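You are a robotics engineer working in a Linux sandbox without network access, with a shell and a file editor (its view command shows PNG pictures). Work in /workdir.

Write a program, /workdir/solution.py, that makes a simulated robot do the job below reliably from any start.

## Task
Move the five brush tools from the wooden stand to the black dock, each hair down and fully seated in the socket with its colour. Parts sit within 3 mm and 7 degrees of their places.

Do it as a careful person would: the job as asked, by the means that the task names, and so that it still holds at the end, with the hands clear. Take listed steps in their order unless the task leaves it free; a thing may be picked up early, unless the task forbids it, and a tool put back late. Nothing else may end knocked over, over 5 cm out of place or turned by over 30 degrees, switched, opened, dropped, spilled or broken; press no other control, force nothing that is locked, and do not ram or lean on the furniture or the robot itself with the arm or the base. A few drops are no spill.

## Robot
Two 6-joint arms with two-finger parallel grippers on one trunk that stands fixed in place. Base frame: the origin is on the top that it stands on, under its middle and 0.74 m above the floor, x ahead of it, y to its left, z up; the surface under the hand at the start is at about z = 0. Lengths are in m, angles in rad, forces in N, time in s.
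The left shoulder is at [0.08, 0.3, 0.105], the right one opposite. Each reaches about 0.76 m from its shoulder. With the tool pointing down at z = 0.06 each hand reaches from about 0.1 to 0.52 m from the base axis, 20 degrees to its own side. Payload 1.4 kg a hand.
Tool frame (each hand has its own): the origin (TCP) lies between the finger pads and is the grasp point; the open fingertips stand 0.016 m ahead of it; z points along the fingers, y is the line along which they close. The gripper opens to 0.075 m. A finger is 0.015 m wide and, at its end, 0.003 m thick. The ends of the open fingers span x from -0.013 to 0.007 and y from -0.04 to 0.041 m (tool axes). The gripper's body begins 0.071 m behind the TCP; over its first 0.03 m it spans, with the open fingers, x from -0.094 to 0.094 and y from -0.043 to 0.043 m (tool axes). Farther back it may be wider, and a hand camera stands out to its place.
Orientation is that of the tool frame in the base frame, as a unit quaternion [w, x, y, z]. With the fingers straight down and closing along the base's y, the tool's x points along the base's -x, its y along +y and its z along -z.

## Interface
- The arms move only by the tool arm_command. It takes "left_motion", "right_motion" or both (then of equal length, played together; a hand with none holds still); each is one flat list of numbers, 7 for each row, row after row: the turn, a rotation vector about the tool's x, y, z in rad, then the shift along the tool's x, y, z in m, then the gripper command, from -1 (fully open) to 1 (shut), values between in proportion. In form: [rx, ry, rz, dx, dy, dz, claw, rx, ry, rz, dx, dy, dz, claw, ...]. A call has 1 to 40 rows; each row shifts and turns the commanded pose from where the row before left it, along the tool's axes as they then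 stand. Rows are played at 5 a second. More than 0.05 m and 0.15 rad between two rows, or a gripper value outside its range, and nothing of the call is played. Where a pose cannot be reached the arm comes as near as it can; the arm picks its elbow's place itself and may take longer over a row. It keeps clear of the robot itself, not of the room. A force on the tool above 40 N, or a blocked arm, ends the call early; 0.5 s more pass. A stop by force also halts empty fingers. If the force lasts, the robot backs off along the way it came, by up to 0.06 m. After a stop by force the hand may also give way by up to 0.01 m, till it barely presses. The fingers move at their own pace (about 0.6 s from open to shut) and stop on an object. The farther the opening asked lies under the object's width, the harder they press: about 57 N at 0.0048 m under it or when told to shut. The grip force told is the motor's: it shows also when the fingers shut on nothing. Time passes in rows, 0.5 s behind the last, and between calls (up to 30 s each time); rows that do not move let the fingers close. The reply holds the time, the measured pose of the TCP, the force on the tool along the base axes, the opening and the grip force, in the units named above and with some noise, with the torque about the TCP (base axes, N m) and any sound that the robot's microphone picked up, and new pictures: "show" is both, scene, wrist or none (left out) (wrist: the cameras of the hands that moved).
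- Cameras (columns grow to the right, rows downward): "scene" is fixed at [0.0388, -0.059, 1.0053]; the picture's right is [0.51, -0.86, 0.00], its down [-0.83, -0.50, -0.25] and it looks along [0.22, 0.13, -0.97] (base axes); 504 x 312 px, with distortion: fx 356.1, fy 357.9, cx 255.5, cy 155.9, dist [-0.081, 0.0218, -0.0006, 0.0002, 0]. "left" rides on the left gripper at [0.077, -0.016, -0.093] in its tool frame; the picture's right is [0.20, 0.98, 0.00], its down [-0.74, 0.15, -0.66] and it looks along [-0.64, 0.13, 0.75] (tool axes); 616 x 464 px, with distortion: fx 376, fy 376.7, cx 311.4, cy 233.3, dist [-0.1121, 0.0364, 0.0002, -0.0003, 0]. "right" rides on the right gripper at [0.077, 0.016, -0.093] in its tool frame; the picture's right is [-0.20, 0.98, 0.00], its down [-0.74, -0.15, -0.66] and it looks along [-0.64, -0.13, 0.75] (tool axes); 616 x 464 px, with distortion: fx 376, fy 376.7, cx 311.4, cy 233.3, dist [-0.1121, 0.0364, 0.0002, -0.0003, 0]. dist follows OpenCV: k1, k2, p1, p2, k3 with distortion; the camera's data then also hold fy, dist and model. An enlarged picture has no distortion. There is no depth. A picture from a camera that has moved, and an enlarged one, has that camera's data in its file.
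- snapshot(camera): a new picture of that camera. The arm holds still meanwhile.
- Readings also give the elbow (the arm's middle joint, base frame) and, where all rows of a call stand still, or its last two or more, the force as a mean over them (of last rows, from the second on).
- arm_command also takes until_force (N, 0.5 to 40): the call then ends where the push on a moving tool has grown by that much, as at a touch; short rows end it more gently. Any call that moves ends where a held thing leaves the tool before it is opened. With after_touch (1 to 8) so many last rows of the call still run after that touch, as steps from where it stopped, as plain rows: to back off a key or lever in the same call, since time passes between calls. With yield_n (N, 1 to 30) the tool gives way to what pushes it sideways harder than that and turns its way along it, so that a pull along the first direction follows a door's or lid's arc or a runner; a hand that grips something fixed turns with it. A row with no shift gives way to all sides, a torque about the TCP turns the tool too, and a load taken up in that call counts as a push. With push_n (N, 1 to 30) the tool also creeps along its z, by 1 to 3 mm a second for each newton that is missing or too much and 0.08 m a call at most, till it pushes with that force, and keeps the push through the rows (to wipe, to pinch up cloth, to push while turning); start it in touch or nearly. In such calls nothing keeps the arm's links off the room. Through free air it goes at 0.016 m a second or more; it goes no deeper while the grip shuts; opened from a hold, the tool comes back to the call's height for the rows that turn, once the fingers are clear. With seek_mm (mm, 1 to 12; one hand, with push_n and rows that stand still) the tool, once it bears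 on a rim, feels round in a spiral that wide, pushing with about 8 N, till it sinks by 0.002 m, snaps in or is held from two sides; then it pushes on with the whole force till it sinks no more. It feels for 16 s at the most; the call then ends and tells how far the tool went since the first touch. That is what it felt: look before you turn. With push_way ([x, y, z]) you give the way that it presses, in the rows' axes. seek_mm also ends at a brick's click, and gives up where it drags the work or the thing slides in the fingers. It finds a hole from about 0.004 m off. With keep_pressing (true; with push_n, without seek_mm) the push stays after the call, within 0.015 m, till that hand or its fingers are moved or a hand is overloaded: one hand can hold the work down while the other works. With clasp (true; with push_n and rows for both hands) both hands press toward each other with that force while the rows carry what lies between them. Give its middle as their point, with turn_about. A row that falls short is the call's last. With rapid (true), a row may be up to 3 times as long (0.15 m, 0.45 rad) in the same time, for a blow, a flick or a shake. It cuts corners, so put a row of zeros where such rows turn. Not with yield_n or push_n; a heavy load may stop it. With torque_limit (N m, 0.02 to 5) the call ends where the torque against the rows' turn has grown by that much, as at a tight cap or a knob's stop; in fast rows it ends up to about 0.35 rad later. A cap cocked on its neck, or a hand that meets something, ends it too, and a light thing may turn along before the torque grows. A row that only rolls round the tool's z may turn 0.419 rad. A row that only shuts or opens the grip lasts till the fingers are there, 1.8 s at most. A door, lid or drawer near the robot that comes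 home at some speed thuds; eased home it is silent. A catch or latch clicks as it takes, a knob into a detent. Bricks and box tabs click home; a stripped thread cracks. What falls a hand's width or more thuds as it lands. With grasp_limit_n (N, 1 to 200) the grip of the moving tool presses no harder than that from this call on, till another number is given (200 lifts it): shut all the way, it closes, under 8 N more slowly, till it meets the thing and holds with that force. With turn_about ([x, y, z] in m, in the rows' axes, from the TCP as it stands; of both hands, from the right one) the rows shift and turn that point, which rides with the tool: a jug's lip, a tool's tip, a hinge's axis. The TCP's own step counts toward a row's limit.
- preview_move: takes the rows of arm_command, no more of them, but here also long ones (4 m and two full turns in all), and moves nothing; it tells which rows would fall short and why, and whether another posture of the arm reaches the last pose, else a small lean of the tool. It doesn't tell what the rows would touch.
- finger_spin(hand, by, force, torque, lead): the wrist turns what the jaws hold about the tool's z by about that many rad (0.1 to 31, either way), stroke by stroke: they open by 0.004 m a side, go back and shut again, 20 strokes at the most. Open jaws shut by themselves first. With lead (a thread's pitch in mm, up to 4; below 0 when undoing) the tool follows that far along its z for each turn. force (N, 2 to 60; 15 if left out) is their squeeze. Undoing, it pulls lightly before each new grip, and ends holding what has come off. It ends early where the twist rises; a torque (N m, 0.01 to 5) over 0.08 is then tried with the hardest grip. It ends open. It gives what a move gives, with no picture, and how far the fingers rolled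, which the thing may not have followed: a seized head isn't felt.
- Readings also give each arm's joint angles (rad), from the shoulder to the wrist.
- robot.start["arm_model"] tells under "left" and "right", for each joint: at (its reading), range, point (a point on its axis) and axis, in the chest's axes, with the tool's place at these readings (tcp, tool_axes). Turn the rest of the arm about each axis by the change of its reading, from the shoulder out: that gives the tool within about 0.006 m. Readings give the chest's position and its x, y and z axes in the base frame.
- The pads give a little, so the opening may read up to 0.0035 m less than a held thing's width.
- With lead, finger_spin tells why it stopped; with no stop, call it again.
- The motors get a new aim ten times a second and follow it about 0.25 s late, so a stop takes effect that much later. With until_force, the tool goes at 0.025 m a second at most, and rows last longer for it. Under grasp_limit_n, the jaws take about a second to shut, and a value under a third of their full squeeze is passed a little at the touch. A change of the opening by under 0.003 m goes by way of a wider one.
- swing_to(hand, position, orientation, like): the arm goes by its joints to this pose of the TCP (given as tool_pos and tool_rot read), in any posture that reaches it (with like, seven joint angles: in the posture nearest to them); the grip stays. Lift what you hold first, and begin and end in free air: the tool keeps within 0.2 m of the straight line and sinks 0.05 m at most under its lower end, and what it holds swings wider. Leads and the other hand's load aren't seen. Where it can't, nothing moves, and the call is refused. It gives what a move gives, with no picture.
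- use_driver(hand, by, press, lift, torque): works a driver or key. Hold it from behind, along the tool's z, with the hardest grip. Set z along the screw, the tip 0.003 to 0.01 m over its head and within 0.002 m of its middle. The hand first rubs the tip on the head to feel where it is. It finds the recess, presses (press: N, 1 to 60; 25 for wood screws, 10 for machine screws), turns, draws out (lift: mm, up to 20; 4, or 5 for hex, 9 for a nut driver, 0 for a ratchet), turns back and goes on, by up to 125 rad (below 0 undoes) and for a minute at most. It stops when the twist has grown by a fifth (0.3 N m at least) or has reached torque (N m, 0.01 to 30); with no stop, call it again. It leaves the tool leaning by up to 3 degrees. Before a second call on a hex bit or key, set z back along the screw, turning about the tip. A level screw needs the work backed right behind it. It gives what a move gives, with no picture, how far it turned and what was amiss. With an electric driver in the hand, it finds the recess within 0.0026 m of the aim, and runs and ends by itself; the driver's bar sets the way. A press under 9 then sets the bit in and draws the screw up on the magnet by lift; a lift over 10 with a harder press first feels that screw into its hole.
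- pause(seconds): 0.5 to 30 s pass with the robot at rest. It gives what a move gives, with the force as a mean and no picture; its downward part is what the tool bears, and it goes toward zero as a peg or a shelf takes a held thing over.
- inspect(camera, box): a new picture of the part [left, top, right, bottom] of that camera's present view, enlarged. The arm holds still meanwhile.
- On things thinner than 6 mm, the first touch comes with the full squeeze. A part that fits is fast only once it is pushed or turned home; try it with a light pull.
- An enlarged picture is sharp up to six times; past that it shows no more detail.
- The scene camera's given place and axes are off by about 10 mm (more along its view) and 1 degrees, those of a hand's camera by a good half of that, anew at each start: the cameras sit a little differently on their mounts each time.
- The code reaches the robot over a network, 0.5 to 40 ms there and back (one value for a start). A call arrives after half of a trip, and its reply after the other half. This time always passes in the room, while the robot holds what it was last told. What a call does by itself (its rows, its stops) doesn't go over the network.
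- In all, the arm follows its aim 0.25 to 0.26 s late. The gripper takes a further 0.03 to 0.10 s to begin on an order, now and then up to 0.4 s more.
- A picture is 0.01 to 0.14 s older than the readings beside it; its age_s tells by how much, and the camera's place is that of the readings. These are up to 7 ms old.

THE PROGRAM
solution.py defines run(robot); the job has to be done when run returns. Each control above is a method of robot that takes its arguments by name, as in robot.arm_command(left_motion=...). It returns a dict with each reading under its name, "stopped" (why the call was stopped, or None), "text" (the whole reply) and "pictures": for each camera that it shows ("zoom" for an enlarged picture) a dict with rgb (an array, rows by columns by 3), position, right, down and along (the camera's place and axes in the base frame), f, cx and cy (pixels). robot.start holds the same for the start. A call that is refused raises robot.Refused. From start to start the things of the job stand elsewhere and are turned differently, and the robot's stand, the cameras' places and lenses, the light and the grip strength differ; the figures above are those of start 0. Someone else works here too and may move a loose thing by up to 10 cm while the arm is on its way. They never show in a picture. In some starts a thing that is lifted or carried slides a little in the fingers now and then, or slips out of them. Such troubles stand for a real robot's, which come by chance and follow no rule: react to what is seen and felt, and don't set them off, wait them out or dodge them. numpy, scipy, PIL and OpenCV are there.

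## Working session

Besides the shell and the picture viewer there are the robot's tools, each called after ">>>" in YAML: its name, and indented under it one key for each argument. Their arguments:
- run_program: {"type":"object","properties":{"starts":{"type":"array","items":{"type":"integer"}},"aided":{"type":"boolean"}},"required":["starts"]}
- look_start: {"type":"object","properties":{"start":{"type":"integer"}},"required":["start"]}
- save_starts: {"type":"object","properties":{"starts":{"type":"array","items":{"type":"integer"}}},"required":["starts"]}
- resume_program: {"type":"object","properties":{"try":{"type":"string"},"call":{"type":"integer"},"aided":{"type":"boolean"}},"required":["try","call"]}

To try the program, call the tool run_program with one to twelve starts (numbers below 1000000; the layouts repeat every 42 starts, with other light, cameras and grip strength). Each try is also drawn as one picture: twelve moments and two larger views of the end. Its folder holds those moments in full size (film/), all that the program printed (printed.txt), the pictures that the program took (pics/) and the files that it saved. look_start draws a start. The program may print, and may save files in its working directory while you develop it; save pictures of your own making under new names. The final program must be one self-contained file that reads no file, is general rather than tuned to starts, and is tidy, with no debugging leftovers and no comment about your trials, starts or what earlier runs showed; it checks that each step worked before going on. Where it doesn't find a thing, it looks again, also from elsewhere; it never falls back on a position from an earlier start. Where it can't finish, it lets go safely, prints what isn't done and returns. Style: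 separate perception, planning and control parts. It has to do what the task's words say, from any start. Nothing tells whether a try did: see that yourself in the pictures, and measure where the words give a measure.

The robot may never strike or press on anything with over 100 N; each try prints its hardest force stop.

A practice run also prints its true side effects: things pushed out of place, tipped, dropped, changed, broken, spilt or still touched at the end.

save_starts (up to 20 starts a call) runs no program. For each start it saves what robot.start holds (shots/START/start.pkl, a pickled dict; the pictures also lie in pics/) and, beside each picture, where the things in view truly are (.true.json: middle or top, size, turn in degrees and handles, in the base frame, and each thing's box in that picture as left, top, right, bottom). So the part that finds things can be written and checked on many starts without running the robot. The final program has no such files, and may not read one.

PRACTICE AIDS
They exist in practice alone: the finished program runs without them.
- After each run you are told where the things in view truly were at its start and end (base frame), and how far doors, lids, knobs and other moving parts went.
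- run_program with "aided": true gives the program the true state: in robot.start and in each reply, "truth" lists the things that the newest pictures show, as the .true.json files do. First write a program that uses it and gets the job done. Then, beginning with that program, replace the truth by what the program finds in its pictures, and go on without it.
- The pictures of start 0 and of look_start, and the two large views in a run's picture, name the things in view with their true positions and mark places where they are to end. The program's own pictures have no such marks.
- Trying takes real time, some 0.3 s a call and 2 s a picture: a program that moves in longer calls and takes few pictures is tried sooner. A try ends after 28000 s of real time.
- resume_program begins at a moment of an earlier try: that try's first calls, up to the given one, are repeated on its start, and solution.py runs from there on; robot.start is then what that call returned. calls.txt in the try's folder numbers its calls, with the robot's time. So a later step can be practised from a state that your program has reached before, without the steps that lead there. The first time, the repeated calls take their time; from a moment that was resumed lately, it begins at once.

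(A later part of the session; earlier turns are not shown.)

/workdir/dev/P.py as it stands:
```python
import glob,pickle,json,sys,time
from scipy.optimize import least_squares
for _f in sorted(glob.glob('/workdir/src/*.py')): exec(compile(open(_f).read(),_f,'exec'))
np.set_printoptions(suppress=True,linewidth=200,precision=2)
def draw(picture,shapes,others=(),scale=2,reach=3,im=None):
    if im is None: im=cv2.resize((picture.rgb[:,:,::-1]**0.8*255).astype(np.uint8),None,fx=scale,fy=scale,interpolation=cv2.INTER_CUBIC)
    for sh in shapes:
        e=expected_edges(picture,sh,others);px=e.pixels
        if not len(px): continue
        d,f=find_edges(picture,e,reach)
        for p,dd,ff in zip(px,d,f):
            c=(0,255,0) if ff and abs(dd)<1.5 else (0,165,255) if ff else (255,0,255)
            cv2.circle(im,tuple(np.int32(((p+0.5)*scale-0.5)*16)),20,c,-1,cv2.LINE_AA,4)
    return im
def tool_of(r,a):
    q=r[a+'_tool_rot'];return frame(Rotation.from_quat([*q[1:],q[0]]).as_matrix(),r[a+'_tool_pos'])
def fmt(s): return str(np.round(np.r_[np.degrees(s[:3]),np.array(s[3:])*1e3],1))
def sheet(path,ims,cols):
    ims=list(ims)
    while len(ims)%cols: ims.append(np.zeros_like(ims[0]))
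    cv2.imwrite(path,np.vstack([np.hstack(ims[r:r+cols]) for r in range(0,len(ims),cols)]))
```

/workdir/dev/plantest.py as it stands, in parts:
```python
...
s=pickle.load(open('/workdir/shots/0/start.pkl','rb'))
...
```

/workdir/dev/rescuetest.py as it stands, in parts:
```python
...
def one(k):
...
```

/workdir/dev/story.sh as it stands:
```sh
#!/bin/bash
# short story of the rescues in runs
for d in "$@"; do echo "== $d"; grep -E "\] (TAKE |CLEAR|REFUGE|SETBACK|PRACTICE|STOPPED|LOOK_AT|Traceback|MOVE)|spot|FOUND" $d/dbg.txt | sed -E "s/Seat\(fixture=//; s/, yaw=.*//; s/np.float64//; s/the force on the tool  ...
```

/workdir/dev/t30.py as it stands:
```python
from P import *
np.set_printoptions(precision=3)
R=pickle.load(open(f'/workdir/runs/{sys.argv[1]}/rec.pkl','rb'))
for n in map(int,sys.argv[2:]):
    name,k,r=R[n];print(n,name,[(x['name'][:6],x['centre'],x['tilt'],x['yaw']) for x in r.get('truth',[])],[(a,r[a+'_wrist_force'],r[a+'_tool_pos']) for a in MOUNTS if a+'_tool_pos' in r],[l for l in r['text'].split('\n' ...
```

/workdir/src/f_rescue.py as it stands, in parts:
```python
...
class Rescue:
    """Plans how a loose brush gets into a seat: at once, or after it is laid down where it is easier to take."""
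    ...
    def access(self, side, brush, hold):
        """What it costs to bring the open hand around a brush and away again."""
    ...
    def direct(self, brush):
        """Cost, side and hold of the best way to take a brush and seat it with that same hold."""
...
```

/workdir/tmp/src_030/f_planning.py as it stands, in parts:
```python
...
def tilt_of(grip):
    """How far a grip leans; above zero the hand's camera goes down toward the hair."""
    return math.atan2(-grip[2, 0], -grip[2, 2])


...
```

```bash
cd /workdir && dev/story.sh runs/034_start19 runs/034_start40; dev/story.sh runs/034_start22 | cut -c1-4500
```

```text
== runs/034_start19
(5 looks) 13 MOVE (yellow, right, 1, 25, dock, 1) | 22 DROP yellow | (13 looks) 58 FOUND True ([0.027, 0.064, 0.014],  | 58 TAKE None | 58 MOVE (red, right, 0, 20, dock, 0) | 69 DROP red | (8 looks) 95 FOUND True ([0.09, -0.176, 0.018],  | 97 TAKE right (ferrule, -80, w 0.007 cost 0.94) | 104 SETBACK in gather : something is in the hands way | (4 looks) 116 FOUND True ([0.091, -0.179, 0.018],  | 132 TAKE right (ferrule, -90, w 0.007 cost 9.89) | 138 SETBACK in gather : something is in the hands way | (4 looks) 152 FOUND True ([0.089, -0.176, 0.018],  | 154 TAKE right (ferrule, -80, w 0.007 cost 2.93) | 160 SETBACK in gather : something is in the hands way | (4 looks) 172 FOUND True ([0.089, -0.175, 0.018],  | 175 TAKE left (ferrule, -77, w 0.021 cost 3.78) | 181 SETBACK in gather : something is in the hands way | (4 looks) 193 FOUND True ([0.089, -0.177, 0.018],  | 195 TAKE right (ferrule, -80, w 0.007 cost 3.93) | 201 SETBACK in gather : something is in the hands way | 202 MOVE (green, right, 1, 20, dock, 2) | 226 MOVE (white, right, 1, 25, dock, 4) | 249 MOVE (blue, left, 0, 20, stand, 1) | 271 MOVE (blue, right, 1, 20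, dock, 3) | 295 MOVE None | (5 looks) 307 MOVE None | (4 looks) 317 FOUND True ([0.087, -0.175, 0.018],  | 323 TAKE right (ferrule, -80, w 0.007 cost 4.94) | 329 SETBACK in gather : something is in the hands way | 330 MOVE None | (5 looks) 343 MOVE None | (4 looks) 353 FOUND True ([0.088, -0.179, 0.018],  | 385 MOVE None | (3 looks) 394 FOUND True ([0.029, 0.06, 0.014],  | 394 TAKE None | 394 MOVE None | 
== runs/034_start40
(4 looks) 10 MOVE (yellow, left, 0, 40, dock, 1) | 21 DROP yellow | (7 looks) 44 FOUND True ([0.466, -0.034, 0.014],  | 46 TAKE right (deep, -60, w 0.036 cost 0.13) | 55 REFUGE (inf, None) | 55 CLEARING ([0.22, -0.091, 0.017],  | (3 looks) 66 FOUND True ([0.227, -0.095, 0.014],  | 68 TAKE right (deep, 60, w 0.036 cost 0.21) | 78 STOPPED row 11 (right hand): the held thing left the tool | (7 looks) 100 FOUND True ([0.223, -0.24, 0.014],  | 102 TAKE right (deep, 70, w 0.036 cost 1.08) | 111 REFUGE (0.86, dock, index=1 | 112 STOPPED row 18 (right hand): the held thing left the tool | (23 looks) 171 SETBACK in follow : the arm cannot go that way | (40 looks) 270 FOUND False False [([-0.31, -0.066, -0.726], 90, -136.0)] | 270 MOVE (red, left, 0, 30, dock, 0) | 281 SETBACK in sight_block : the red brush is not where it was | (3 looks) 289 MOVE (red, left, 1, 40, dock, 0) | 302 DROP red | (7 looks) 322 FOUND True ([0.233, -0.128, 0.018],  | 324 TAKE right (deep, 100, w 0.028 cost 0.02) | 332 STOPPED row 2 (right hand): force | 332 SETBACK in gather : something is in the hands way | (3 looks) 340 FOUND True ([0.234, -0.127, 0.018],  | 343 TAKE left (deep, -80, w 0.028 cost 0.47) | 355 REFUGE (inf, None) | 355 CLEARING ([0.22, 0.171, 0.021],  | (3 looks) 366 FOUND True ([0.217, 0.18, 0.018],  | 368 TAKE left (deep, 50, w 0.028 cost 0.23) | 379 REFUGE (0.50,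 dock, index=0 | 396 MOVE (white, right, 0, 35, dock, 4) | 417 STOPPED row 3 (right hand): force | 425 STOPPED row 5 (right hand): force | 431 STOPPED row 5 (right hand): force | 437 STOPPED row 5 (right hand): force | 441 STOPPED row 5 (right hand): force | 445 MOVE (green, right, 1, 25, dock, 2) | 469 MOVE (blue, right, 1, 50, dock, 3) | 481 STOPPED row 16 (right hand): the held thing left the tool | (8 looks) 503 FOUND True ([0.315, -0.014, 0.018],  | 507 TAKE left (deep, 50, w 0.028 cost 0.25) | 519 REFUGE (1.21, stand, index=0 | 533 MOVE (blue, left, 0, 20, stand, 2) | 560 MOVE (blue, right, 1, 25, dock, 3) | 583 MOVE None | (5 looks) 596 MOVE None | 
== runs/034_start22
(4 looks) 10 MOVE (yellow, left, 0, 30, dock, 1) | 20 DROP yellow | (7 looks) 41 FOUND True ([0.376, 0.027, 0.018],  | 43 TAKE left (deep, 100, w 0.028 cost 0.78) | 53 REFUGE (inf, None) | 53 CLEARING ([0.214, 0.37, 0.021],  | 55 STOPPED row 5 (left hand): force | (3 looks) 64 FOUND True ([0.22, 0.371, 0.018],  | 66 TAKE left (deep, 60, w 0.028 cost 0.16) | 77 REFUGE (1.16, dock, index=1 | 93 MOVE (green, right, 1, 25, dock, 2) | 103 DROP green | (37 looks) 194 FOUND False False [([0.302, -0.298, 0.018], 90, -66.0)] | 194 MOVE (white, left, 0, 20, dock, 0) | 220 MOVE (blue, right, 1, 35, dock, 3) | 242 MOVE (white, right, 0, 20, dock, 4) | 258 STOPPED row 5 (right hand): force | 263 STOPPED row 5 (right hand): force | 268 STOPPED row 5 (right hand): force | 273 STOPPED row 5 (right hand): force | 279 STOPPED row 5 (right hand): force | 283 SETBACK in sight : the dock is not where it was | (3 looks) 292 MOVE (red, left, 0, 20, dock, 0) | 300 SETBACK in pick : something is in the hands way | 301 MOVE (red, left, 1, 25, dock, 0) | 328 MOVE None | (4 looks) 337 MOVE None | (3 looks) 343 FOUND True ([0.309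, -0.296, 0.014],  | 345 TAKE right (ferrule, -120, w 0.007 cost 2.80) | 348 SETBACK in sight_loose : the green brush does not lie where it seemed to | 349 MOVE None | (5 looks) 361 MOVE None | (27 looks) 429 FOUND True ([0.312, -0.298, 0.014],  | 431 TAKE right (ferrule, -110, w 0.007 cost 4.47) | 434 SETBACK in sight_loose : the green brush does not lie where it seemed to | 435 MOVE None | (4 looks) 443 SETBACK in follow : the arm cannot go that way | (4 looks) 453 MOVE None | (34 looks) 535 FOUND True ([0.31, -0.293, 0.014],  | 535 TAKE None | 535 MOVE None | (19 looks) 578 FOUND True ([0.319, -0.307, 0.096],  | 580 TAKE right (deep, 20, w 0.036 cost 0.24) | 590 REFUGE (0.30, dock, index=4 | 598 STOPPED row 4 (right hand): force | 603 STOPPED row 5 (right hand): force | 609 STOPPED row 4 (right hand): force | 614 STOPPED row 5 (right hand): force | 620 STOPPED row 4 (right hand): force | 624 SETBACK in sight_block : the white brush is not where it was | (3 looks) 633 MOVE None | (4 looks) 643 MOVE None | (19 looks) 687 FOUND True ([0.322, -0.307, 0.096],  | 689 TAKE right (deep, 20, w 0.036 cost 0.12) | 698 REFUGE (0.80, dock, index=4 | 707 STOPPED row 4 (right hand): force | 711 STOPPED row 5 (right hand): force | 719 STOPPED row 4 (right hand): force | 726 STOPPED row 4 (right hand): force | 731 STOPPED row 4 (right hand): force | 735 SETBACK in sight_block : the white brush is not where it was | (3 looks) 744 MOVE None | (4 looks) 754 MOVE None | (19 looks) 797 FOUND True ([0.317, -0.31, 0.096],  | 799 TAKE right (deep, 30, w 0.036 cost 0.12) | 810 REFUGE (1.02, stand, index=2 | 827 MOVE (white, right, 1, 25, dock, 4) | 847 STOPPED row 4 (right hand): force | 851 STOPPED row 5 (right hand): force | 857 STOPPED row 4 (right hand): force | 862 STOPPED row 4 (right hand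): force | 867 STOPPED row 4 (right hand): force | 871 SETBACK in sight_block : the white brush is not where it was | (3 looks) 880 MOVE None | (4 looks) 890 MOVE None | (18 looks) 930 FOUND True ([0.318, -0.308, 0.094],  | 932 TAKE right (deep, 30, w 0.036 cost 0.17) | 940 REFUGE (1.02, stand, index=2 | 954 MOVE (white, left, 0, 20, stand, 2) | 980 MOVE (white, right, 0, 25, dock, 4) | 999 STOPPED row 5 (right hand): force | 1003 STOPPED row 5 (right hand): force | 1009 STOPPED row 5 (right hand): force | 1015 STOPPED row 4 (right hand): force | 1023 STOPPED row 5 (right hand): force | 1027 SETBACK in sight : the dock is not where it was | (3 looks) 1036 MOVE None | (4 looks) 1046 MOVE None | (18 looks) 1087 FOUND True ([0.32, -0.304, 0.094],  | 1089 TAKE right (deep, 30, w 0.036 cost 0.27) | 1097 REFUGE (1.02, stand, index=2 | 1115 MOVE (white, right, 1, 25, dock, 4) | 1136 STOPPED row 4 (right hand): force | 1141 STOPPED row 4 (right hand): force | 1146 STOPPED row 4 (right hand): force | 1152 STOPPED row 4 (right hand): force | 1157 STOPPED row 5 (right hand): force | 1161 SETBACK in sight_block : the white brush is not where it was | (3 looks) 1170 MOVE None | (4 looks) 1180 MOVE None | (18 looks) 1220 FOUND True ([0.318, -0.305, 0.093],  | 1222 TAKE right (deep, 30, w 0.036 cost 0.20) | 1231 REFUGE (1.02, stand, index=2 | 1248 MOVE (white, left, 0, 20, stand, 2) | 1275 MOVE (white, right, 0, 25, dock, 4) | 1297 STOPPED row 4 (right hand): force | 1301 STOPPED row 5 (right hand): force | 1307 STOPPED row 5 (right hand): force | 1312 STOPPED row 4 (
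```

```bash
cd /workdir && export OMP_NUM_THREADS=1 OPENBLAS_NUM_THREADS=1; sed -n '/^\[\(9[5-9]\|10[0-4]\) /p' runs/034_start19/dbg.txt | cut -c1-190 | tail -22; cd dev; for c in 103 104 137 138 159 160 180 181 200 201; do python t30.py 034_start19 $c | sed 's/.*)\] \[(.left/ left/' | cut -c1-330; done
```

```text
[95 289]   spot 1 1.05 ([0.092, -0.178, 0.018], 'axis', [0.65, -0.76, -0.0], 'xz 1.00')
[95 289]   spot 3 1.03 ([0.09, -0.176, 0.018], 'axis', [0.66, -0.75, -0.0], 'xz 1.00')
[95 289] FOUND True ([0.09, -0.176, 0.018], 'axis', [0.66, -0.75, -0.0], 'xz 1.00') [([0.078, -0.165, 0.018], 90, 131.0)]
[96 294]     play r 3 z 0.2160 lag [ 0.  -0.2  0.4  0.1  0.1  0.5] [-0.3, -0.1, 0.1] 0.0192 
[97 294]   way out [-0.0, 0.0, 0.0]
[97 294] GATHER red
[97 294] TAKE right ('ferrule', -80, 'w 0.007 cost 0.94')
[98 297]     play r 10 z 0.1605 lag [-0.   0.  -0.4  0.4 -0.2  0.5] [0.8, 0.0, 0.7] 0.0192 
[99 300]     play r 4 z 0.1021 lag [ 0.1  0.1 -0.1  0.2 -1.6  0.3] [0.3, -0.6, -0.2] 0.0192 {'until_force': 15.0}
[99 300] SIGHT_LOOSE red
[100 300]   fixture 0.70 26 [ 0.3 -0.2 -0.  -0.5  3.3  2.7]
[100 300]   loose [0.0817, -0.1715, 0.0176] [([0.078, -0.165, 0.018], 90, 131.0)]
[101 303]     play r 3 z 0.0606 lag [ 0.1  0.1  0.1  1.3 -0.7  2. ] [0.5, 1.1, 1.0] 0.0192 {'until_force': 15.0}
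[102 303]     play r 1 z 0.0603 lag [ 0.3  0.1  0.2  1.8 -0.5  3.1] [-0.6, -0.1, 0.4] 0.0192 
[102 303]   settled [0.9 0.  1.8] 0.3
[102 303] SIGHT_LOOSE red
[103 303]   fixture 0.90 59 [-0.   0.1  0.1  0.3 -0.2 -0.8]
[103 303]   loose [0.0814, -0.1707, 0.0178] [([0.078, -0.165, 0.018], 90, 131.0)]
[104 304]     play r 2 z 0.0564 lag [0. 0. 0. 0. 0. 0.] [0.1, 0.1, 0.4] 0.0192 {'until_force': 15.0}
[104 304] SETBACK in gather : something is in the hand's way
[104 304] TAKE_BACK
[104 304]     play l 0 z 0.2503 lag [-0.2  0.1 -0.   0.6 -0.6  0.3] [-0.1, -0.4, -0.5] 0.075 {'until_force': 30.0}
103 snapshot [('yellow', [0.018, 0.06, 0.014], 90, 121.0), ('blue b', [0.182, 0.051, 0.071], 0, -114.0), ('red br', [0.078, -0.165, 0.018], 90, 131.0), ('white ', [0.148, 0.119, 0.071], 0, -82.0), ('green ', [0.255, 0.047, 0.071], 0, -3.0), ('drying', [0.193, 0.1, 0.041], 0, -63.0), ('leafle', [0.515, -0.18, 0.133], 0, -92.0)] [
 left', [-0.9, -0.3, 1.0], [0.1986, 0.4407, 0.2546]), ('right', [0.1, 0.1, 0.4], [0.087, -0.1744, 0.0638])] ["right hand out of reach, approached as far as the arm can: row 1 (row 1: the arm would meet the robot's body; short by 0.011 m and 0.0 rad)"]
137 snapshot [('yellow', [0.018, 0.06, 0.014], 90, 121.0), ('blue b', [0.182, 0.051, 0.071], 0, -114.0), ('red br', [0.078, -0.165, 0.018], 90, 131.0), ('white ', [0.148, 0.119, 0.071], 0, -82.0), ('green ', [0.255, 0.047, 0.071], 0, -3.0), ('drying', [0.193, 0.1, 0.041], 0, -63.0), ('leafle', [0.515, -0.18, 0.133], 0, -92.0)] [
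 left', [0.1, 0.3, 0.6], [0.1983, 0.4408, 0.2545]), ('right', [0.2, -0.4, 0.5], [0.081, -0.1701, 0.0548])] ["right hand out of reach, approached as far as the arm can: row 2 (row 2: the arm would meet the robot's body; short by 0.018 m and 0.017 rad)"]
159 snapshot [('yellow', [0.018, 0.06, 0.014], 90, 121.0), ('blue b', [0.182, 0.051, 0.071], 0, -114.0), ('red br', [0.078, -0.165, 0.018], 90, 131.0), ('white ', [0.148, 0.119, 0.071], 0, -82.0), ('green ', [0.255, 0.047, 0.071], 0, -3.0), ('drying', [0.193, 0.1, 0.041], 0, -63.0), ('leafle', [0.515, -0.18, 0.133], 0, -92.0)] [
 left', [-0.5, -0.1, -1.2], [0.1984, 0.4412, 0.2556]), ('right', [-0.4, -0.1, 0.6], [0.0866, -0.174, 0.0642])] ["right hand out of reach, approached as far as the arm can: row 1 (row 1: the arm would meet the robot's body; short by 0.014 m and 0.0 rad)"]
180 snapshot [('yellow', [0.018, 0.06, 0.014], 90, 121.0), ('blue b', [0.182, 0.051, 0.071], 0, -114.0), ('red br', [0.078, -0.165, 0.018], 90, 131.0), ('white ', [0.148, 0.119, 0.071], 0, -82.0), ('green ', [0.255, 0.047, 0.071], 0, -3.0), ('drying', [0.193, 0.1, 0.041], 0, -63.0), ('leafle', [0.515, -0.18, 0.133], 0, -92.0)] [
 left', [0.3, 0.3, 0.4], [0.0617, -0.1611, 0.0588]), ('right', [-0.1, 1.2, -0.2], [0.2037, -0.4183, 0.2441])] ["left hand out of reach, approached as far as the arm can: row 1 (row 1: the arm would meet the robot's body; short by 0.005 m and 0.0 rad)"]
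200 snapshot [('yellow', [0.018, 0.06, 0.014], 90, 121.0), ('blue b', [0.182, 0.051, 0.071], 0, -114.0), ('red br', [0.078, -0.165, 0.018], 90, 131.0), ('white ', [0.148, 0.119, 0.071], 0, -82.0), ('green ', [0.255, 0.047, 0.071], 0, -3.0), ('drying', [0.193, 0.1, 0.041], 0, -63.0), ('leafle', [0.515, -0.18, 0.133], 0, -92.0)] [
 left', [-0.5, -0.2, -0.4], [0.1988, 0.439, 0.2549]), ('right', [0.9, -0.9, 0.3], [0.0862, -0.1738, 0.0608])] ["right hand out of reach, approached as far as the arm can: row 1 (row 1: the arm would meet the robot's body; short by 0.012 m and 0.0 rad)"]
```

```bash
cd /workdir/dev && python - <<'EOF'
import cv2,glob,numpy as np
fs=['034_start19/o102.jpg','034_start19/o100.jpg','034_start22/o348.jpg','034_start22/o343.jpg']
print(sorted(glob.glob('../runs/034_start19/o10*')),sorted(glob.glob('../runs/034_start22/o34*')))
EOF
```

```text
['../runs/034_start19/o100.jpg', '../runs/034_start19/o103.jpg'] ['../runs/034_start22/o341.jpg', '../runs/034_start22/o343.jpg', '../runs/034_start22/o348.jpg']
```

```bash
cd /workdir && python - <<'EOF'
import cv2,numpy as np
ims=[cv2.imread('runs/034_start22/o%03d.jpg'%n) for n in (341,343,348,434)]
cv2.imwrite('tmp/v.png',np.vstack([np.hstack(ims[:2]),np.hstack(ims[2:])]))
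EOF
sed -n '/^\[\(34[1-8]\|43[2-4]\) /p' runs/034_start22/dbg.txt | grep -v play | cut -c1-190; grep -n "def is_sure" -A6 src/*.py
```

```text
[341 770]   spot 1 1.08 ([0.308, -0.295, 0.017], 'axis', [0.89, 0.45, 0.03], 'xz 0.38')
[341 770]   spot 2 1.05 ([0.307, -0.295, 0.017], 'axis', [0.89, 0.45, 0.03], 'xz -0.34')
[341 770] LOOK_AT right 1
[343 776]   spot 1 1.02 ([0.301, -0.294, 0.022], 'axis', [0.89, 0.45, 0.01], 'xz -0.78')
[343 776]   spot 3 1.04 ([0.309, -0.296, 0.014], 'axis', [0.9, 0.44, 0.0], 'xz -0.00')
[343 776] FOUND True ([0.309, -0.296, 0.014], 'axis', [0.9, 0.44, 0.0], 'xz -0.00') [([0.302, -0.298, 0.018], 90, -66.0)]
[345 783]   way out [-0.054, -0.027, 0.001]
[345 783] GATHER green
[345 783] TAKE right ('ferrule', -120, 'w 0.007 cost 2.80')
[347 790] SIGHT_LOOSE green
[348 790]   fixture 0.00 0 [0. 0. 0. 0. 0. 0.]
[348 790]   loose [0.2987, -0.3011, 0.014] [([0.302, -0.298, 0.018], 90, -66.0)]
[348 790] SETBACK in sight_loose : the green brush does not lie where it seemed to
[348 790] TAKE_BACK
[433 1070] SIGHT_LOOSE green
[434 1070]   fixture 0.00 0 [0. 0. 0. 0. 0. 0.]
[434 1070]   loose [0.3019, -0.3031, 0.014] [([0.302, -0.298, 0.018], 90, -66.0)]
[434 1070] SETBACK in sight_loose : the green brush does not lie where it seemed to
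[434 1070] TAKE_BACK
src/d_finding.py:28:def is_sure(fit, share):
src/d_finding.py-29-    return fit.share >= share and fit.count >= 15
src/d_finding.py-30-
src/d_finding.py-31-
src/d_finding.py-32-def locate_fixture(picture, shape, guess, others, doubt=None, pivot=None):
src/d_finding.py-33-    """A fixture near the guess. Where its edges do not simply fall into place, they are searched for.
src/d_finding.py-34-
```

View /workdir/tmp/v.png

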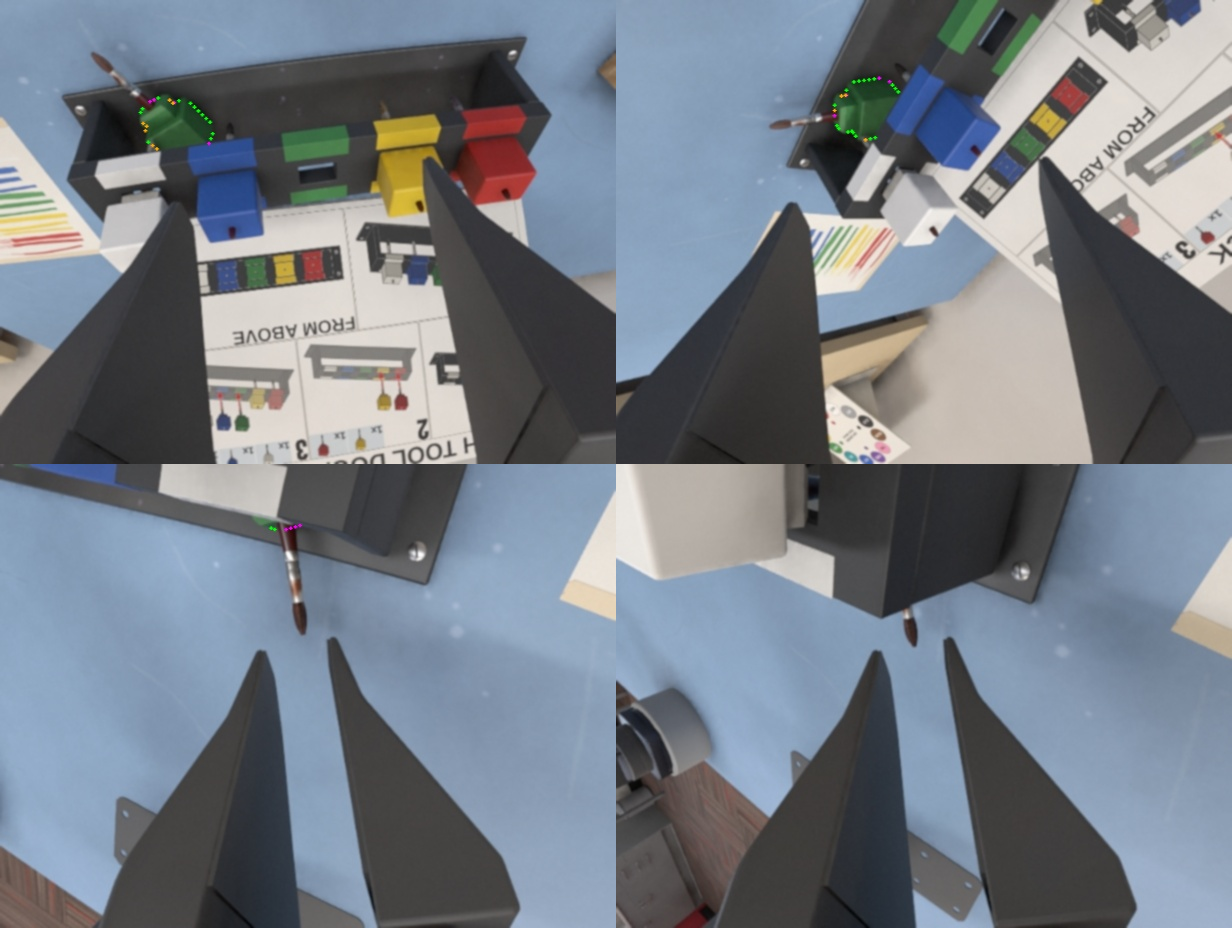

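```bash
cd /workdir/dev && export OMP_NUM_THREADS=1 OPENBLAS_NUM_THREADS=1 && cat ../src/d_finding.py | sed -n 1,95p; cat > t38.py <<'EOF'
from rescuetest import *
import rescuetest
oc=Rescue.clearing
def cl(s,side,h):
    b=oc(s,side,h);print('lay',side,h.kind,np.degrees(tilt_of(h.grip)).round(),b[:3].round(2).tolist(),s.access(side,b,h),s.direct(b)[0]);return b
Rescue.clearing=cl
for k in (1,43): print(one(k))
EOF
python t38.py
```

```text
# ---------------------------------------------------------------- perception: finding things

# How far things may be off from where they are expected: turns, then shifts.
MOUNTED = covariance_of(0.015, 0.015, 0.015, 0.005, 0.005, 0.009)
SEATED = covariance_of(0.005, 0.005, 0.15, 0.001, 0.001, 0.0005)
ABOUT_SEATED = covariance_of(0.03, 0.03, 0.15, 0.004, 0.004, 0.003)
ASKEW = covariance_of(0.05, 0.05, 0.05, 0.001, 0.001, 0.006)
HELD = covariance_of(0.008, 0.09, 0.008, 0.004, 0.0006, 0.004)
SPOTTED = covariance_of(0.06, 0.06, 0.06, 0.008, 0.008, 0.025)


def locate_mount(data, mount, opening):
    """Where a hand's camera really sits on its gripper, told by the fingers in its picture."""
    picture = Picture(data, mount)
    fingers = fingers_shape(opening, picture.eye)
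    start = search_pose(picture, fingers, np.eye(4), MOUNTED, 10, mount)
    fit = fit_pose(picture, fingers, np.eye(4), MOUNTED, (6, 4, 3, 3), mount, start=start)
    return fit._replace(pose=inverse(fit.pose) @ mount)


def hand_picture(data, tool, mount, opening):
    picture = Picture(data, tool @ mount)
    for side in (-1, 1):
        picture.hide(moved(tool, finger_corners(side, opening)))
    return picture


def is_sure(fit, share):
    return fit.share >= share and fit.count >= 15


def locate_fixture(picture, shape, guess, others, doubt=None, pivot=None):
    """A fixture near the guess. Where its edges do not simply fall into place, they are searched for.

    Without a doubt given, the guess is one from this picture, which tells least about the distance.
    """
    if doubt is None:
        doubt, pivot = SPOTTED, frame(Rotation.align_vectors([guess[:3, 3] - picture.eye], [(0, 0, 1)])[0].as_matrix(), guess[:3, 3])
    fit = fit_pose(picture, shape, guess, doubt, (14, 10, 7, 5, 3, 3), pivot, others)
    for widening, blur in ((1, 14), (0.3, 7), (3, 20), (0.3, 9)):
        if fit.share < 0.85:
            start = search_pose(picture, shape, guess if widening >= 1 else fit.pose, doubt * widening, blur, pivot, others)
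            fit = max(fit, fit_pose(picture, shape, guess, doubt, (7, 5, 3, 3), pivot, others, start), key=lambda fit: fit.share)
    return fit


def locate_block(picture, colour, guess, others, doubt):
    """A brush that sits in a hole or socket."""
    return fit_pose(picture, block_shape(colour), guess, doubt, (12, 8, 5, 3), others=others)


def locate_held(picture, colour, tool, guess, others):
    """The pose of a brush between the pads, which let it slide and turn only in their own plane."""
    shape = held_shape(colour, moved(inverse(guess), picture.eye))
    picture = picture.copy()
    picture.hidden[:] = 0
    return search_pose(picture, shape, guess, HELD, 4, tool, others)


def read_labels(picture, dock, others):
    """The colours of the dock's sockets in their order, or None if they cannot be told."""
    spots = np.array([(x, y, 0) for x in (-0.012, 0, 0.012) for y in (-0.0215, 0.0215)])
    scores = np.array([[picture.likeness_at(colour, moved(dock, socket + spots), others) for colour in COLOURS]
                       for socket in OPENINGS["dock"]])
    rows, columns = linear_sum_assignment(-scores)
    return [COLOURS[column] for column in columns] if scores[rows, columns].min() > 0.3 else None


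def read_blocks(picture, fixture, pose, colours, doubt, others):
    """Which of these brushes sit in the openings of a fixture: {colour: (index, yaw)}."""
    places = [pose @ frame(place=opening) for opening in OPENINGS[fixture]]
    spots = np.array([point for point, _ in unknown_block_shape().spots])
    scores = np.array([[picture.likeness_at(colour, moved(place, spots), others) for colour in colours] for place in places])
    filled = [(index, colours[column]) for index, column in zip(*linear_sum_assignment(-scores))
              if scores[index, column] > 0.25]
    found = {}
    for index, colour in filled:
        around = [unknown_block_shape().boxes[0].placed(places[other]) for other, _ in filled if other != index]
        yaws = np.radians(np.arange(0, 180, 20)) if fixture == "stand" else [0.0]
        fits = [locate_block(picture, colour, places[index] @ upright((0, 0, 0), yaw), around + others, doubt) for yaw in yaws]
        fit = locate_block(picture, colour, max(fits, key=lambda fit: fit.share).pose, around + others, doubt)
        if fit.share > 0.5 and fit.count >= 8:
            found[colour] = int(index), yaw_of(inverse(pose) @ fit.pose) if fixture == "stand" else 0.0
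    return found


def read_fixture(picture, fixture, bare, pose, colours, others):
    """The fixture of this bare shape near the pose, and the brushes in it: each helps to place the other."""
    for doubt in (ABOUT_SEATED, ABOUT_SEATED, SEATED):
        blocks, shape = read_blocks(picture, fixture, pose, colours, doubt, others), bare
        for colour, (index, yaw) in blocks.items():
            shape += block_shape(colour).placed(upright(OPENINGS[fixture][index], yaw))
        fit = locate_fixture(picture, shape, pose, others)
        pose = fit.pose
    return fit, blocks
lay right ferrule -70.0 [[-1.0, -0.0, -0.0, 0.18], [0.0, -0.0, -1.0, -0.21], [0.0, -1.0, 0.0, 0.02]] 0.7603073792140915 4.159661295002076
lay right deep -90.0 [[-1.0, -0.0, -0.0, 0.18], [0.0, -0.0, -1.0, -0.21], [0.0, -1.0, 0.0, 0.02]] 0.0 4.159661295002076
lay right deep -90.0 [[-1.0, -0.0, -0.0, 0.18], [0.0, -0.0, -1.0, -0.21], [0.0, -1.0, 0.0, 0.02]] 0.0 4.159661295002076
(1, False, '(0.38,0.03) gap 0.034', 'r ferrule t-70 c1.5 lay(0.18,-0.21) r deep t-90 c0.0 lay(0.18,-0.21) r deep t-90 c0.0 lay(0.18,-0.21)', 'leaf 0.046', '2+3s')
lay right deep -90.0 [[0.0, 1.0, -0.0, 0.18], [-0.0, -0.0, -1.0, -0.17], [-1.0, 0.0, 0.0, 0.02]] 0.0 3.8548565476897156
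lay right deep -90.0 [[0.0, 1.0, -0.0, 0.18], [-0.0, -0.0, -1.0, -0.17], [-1.0, 0.0, 0.0, 0.02]] 0.0 3.8548565476897156
lay right deep -90.0 [[0.0, 1.0, -0.0, 0.18], [-0.0, -0.0, -1.0, -0.17], [-1.0, 0.0, 0.0, 0.02]] 0.0 3.8548565476897156
(43, False, '(0.18,-0.39) gap 0.047', 'r deep t-90 c0.0 lay(0.18,-0.17) r deep t-90 c0.0 lay(0.18,-0.17) r deep t-90 c0.0 lay(0.18,-0.17)', 'leaf 0.236', '2+3s')
```

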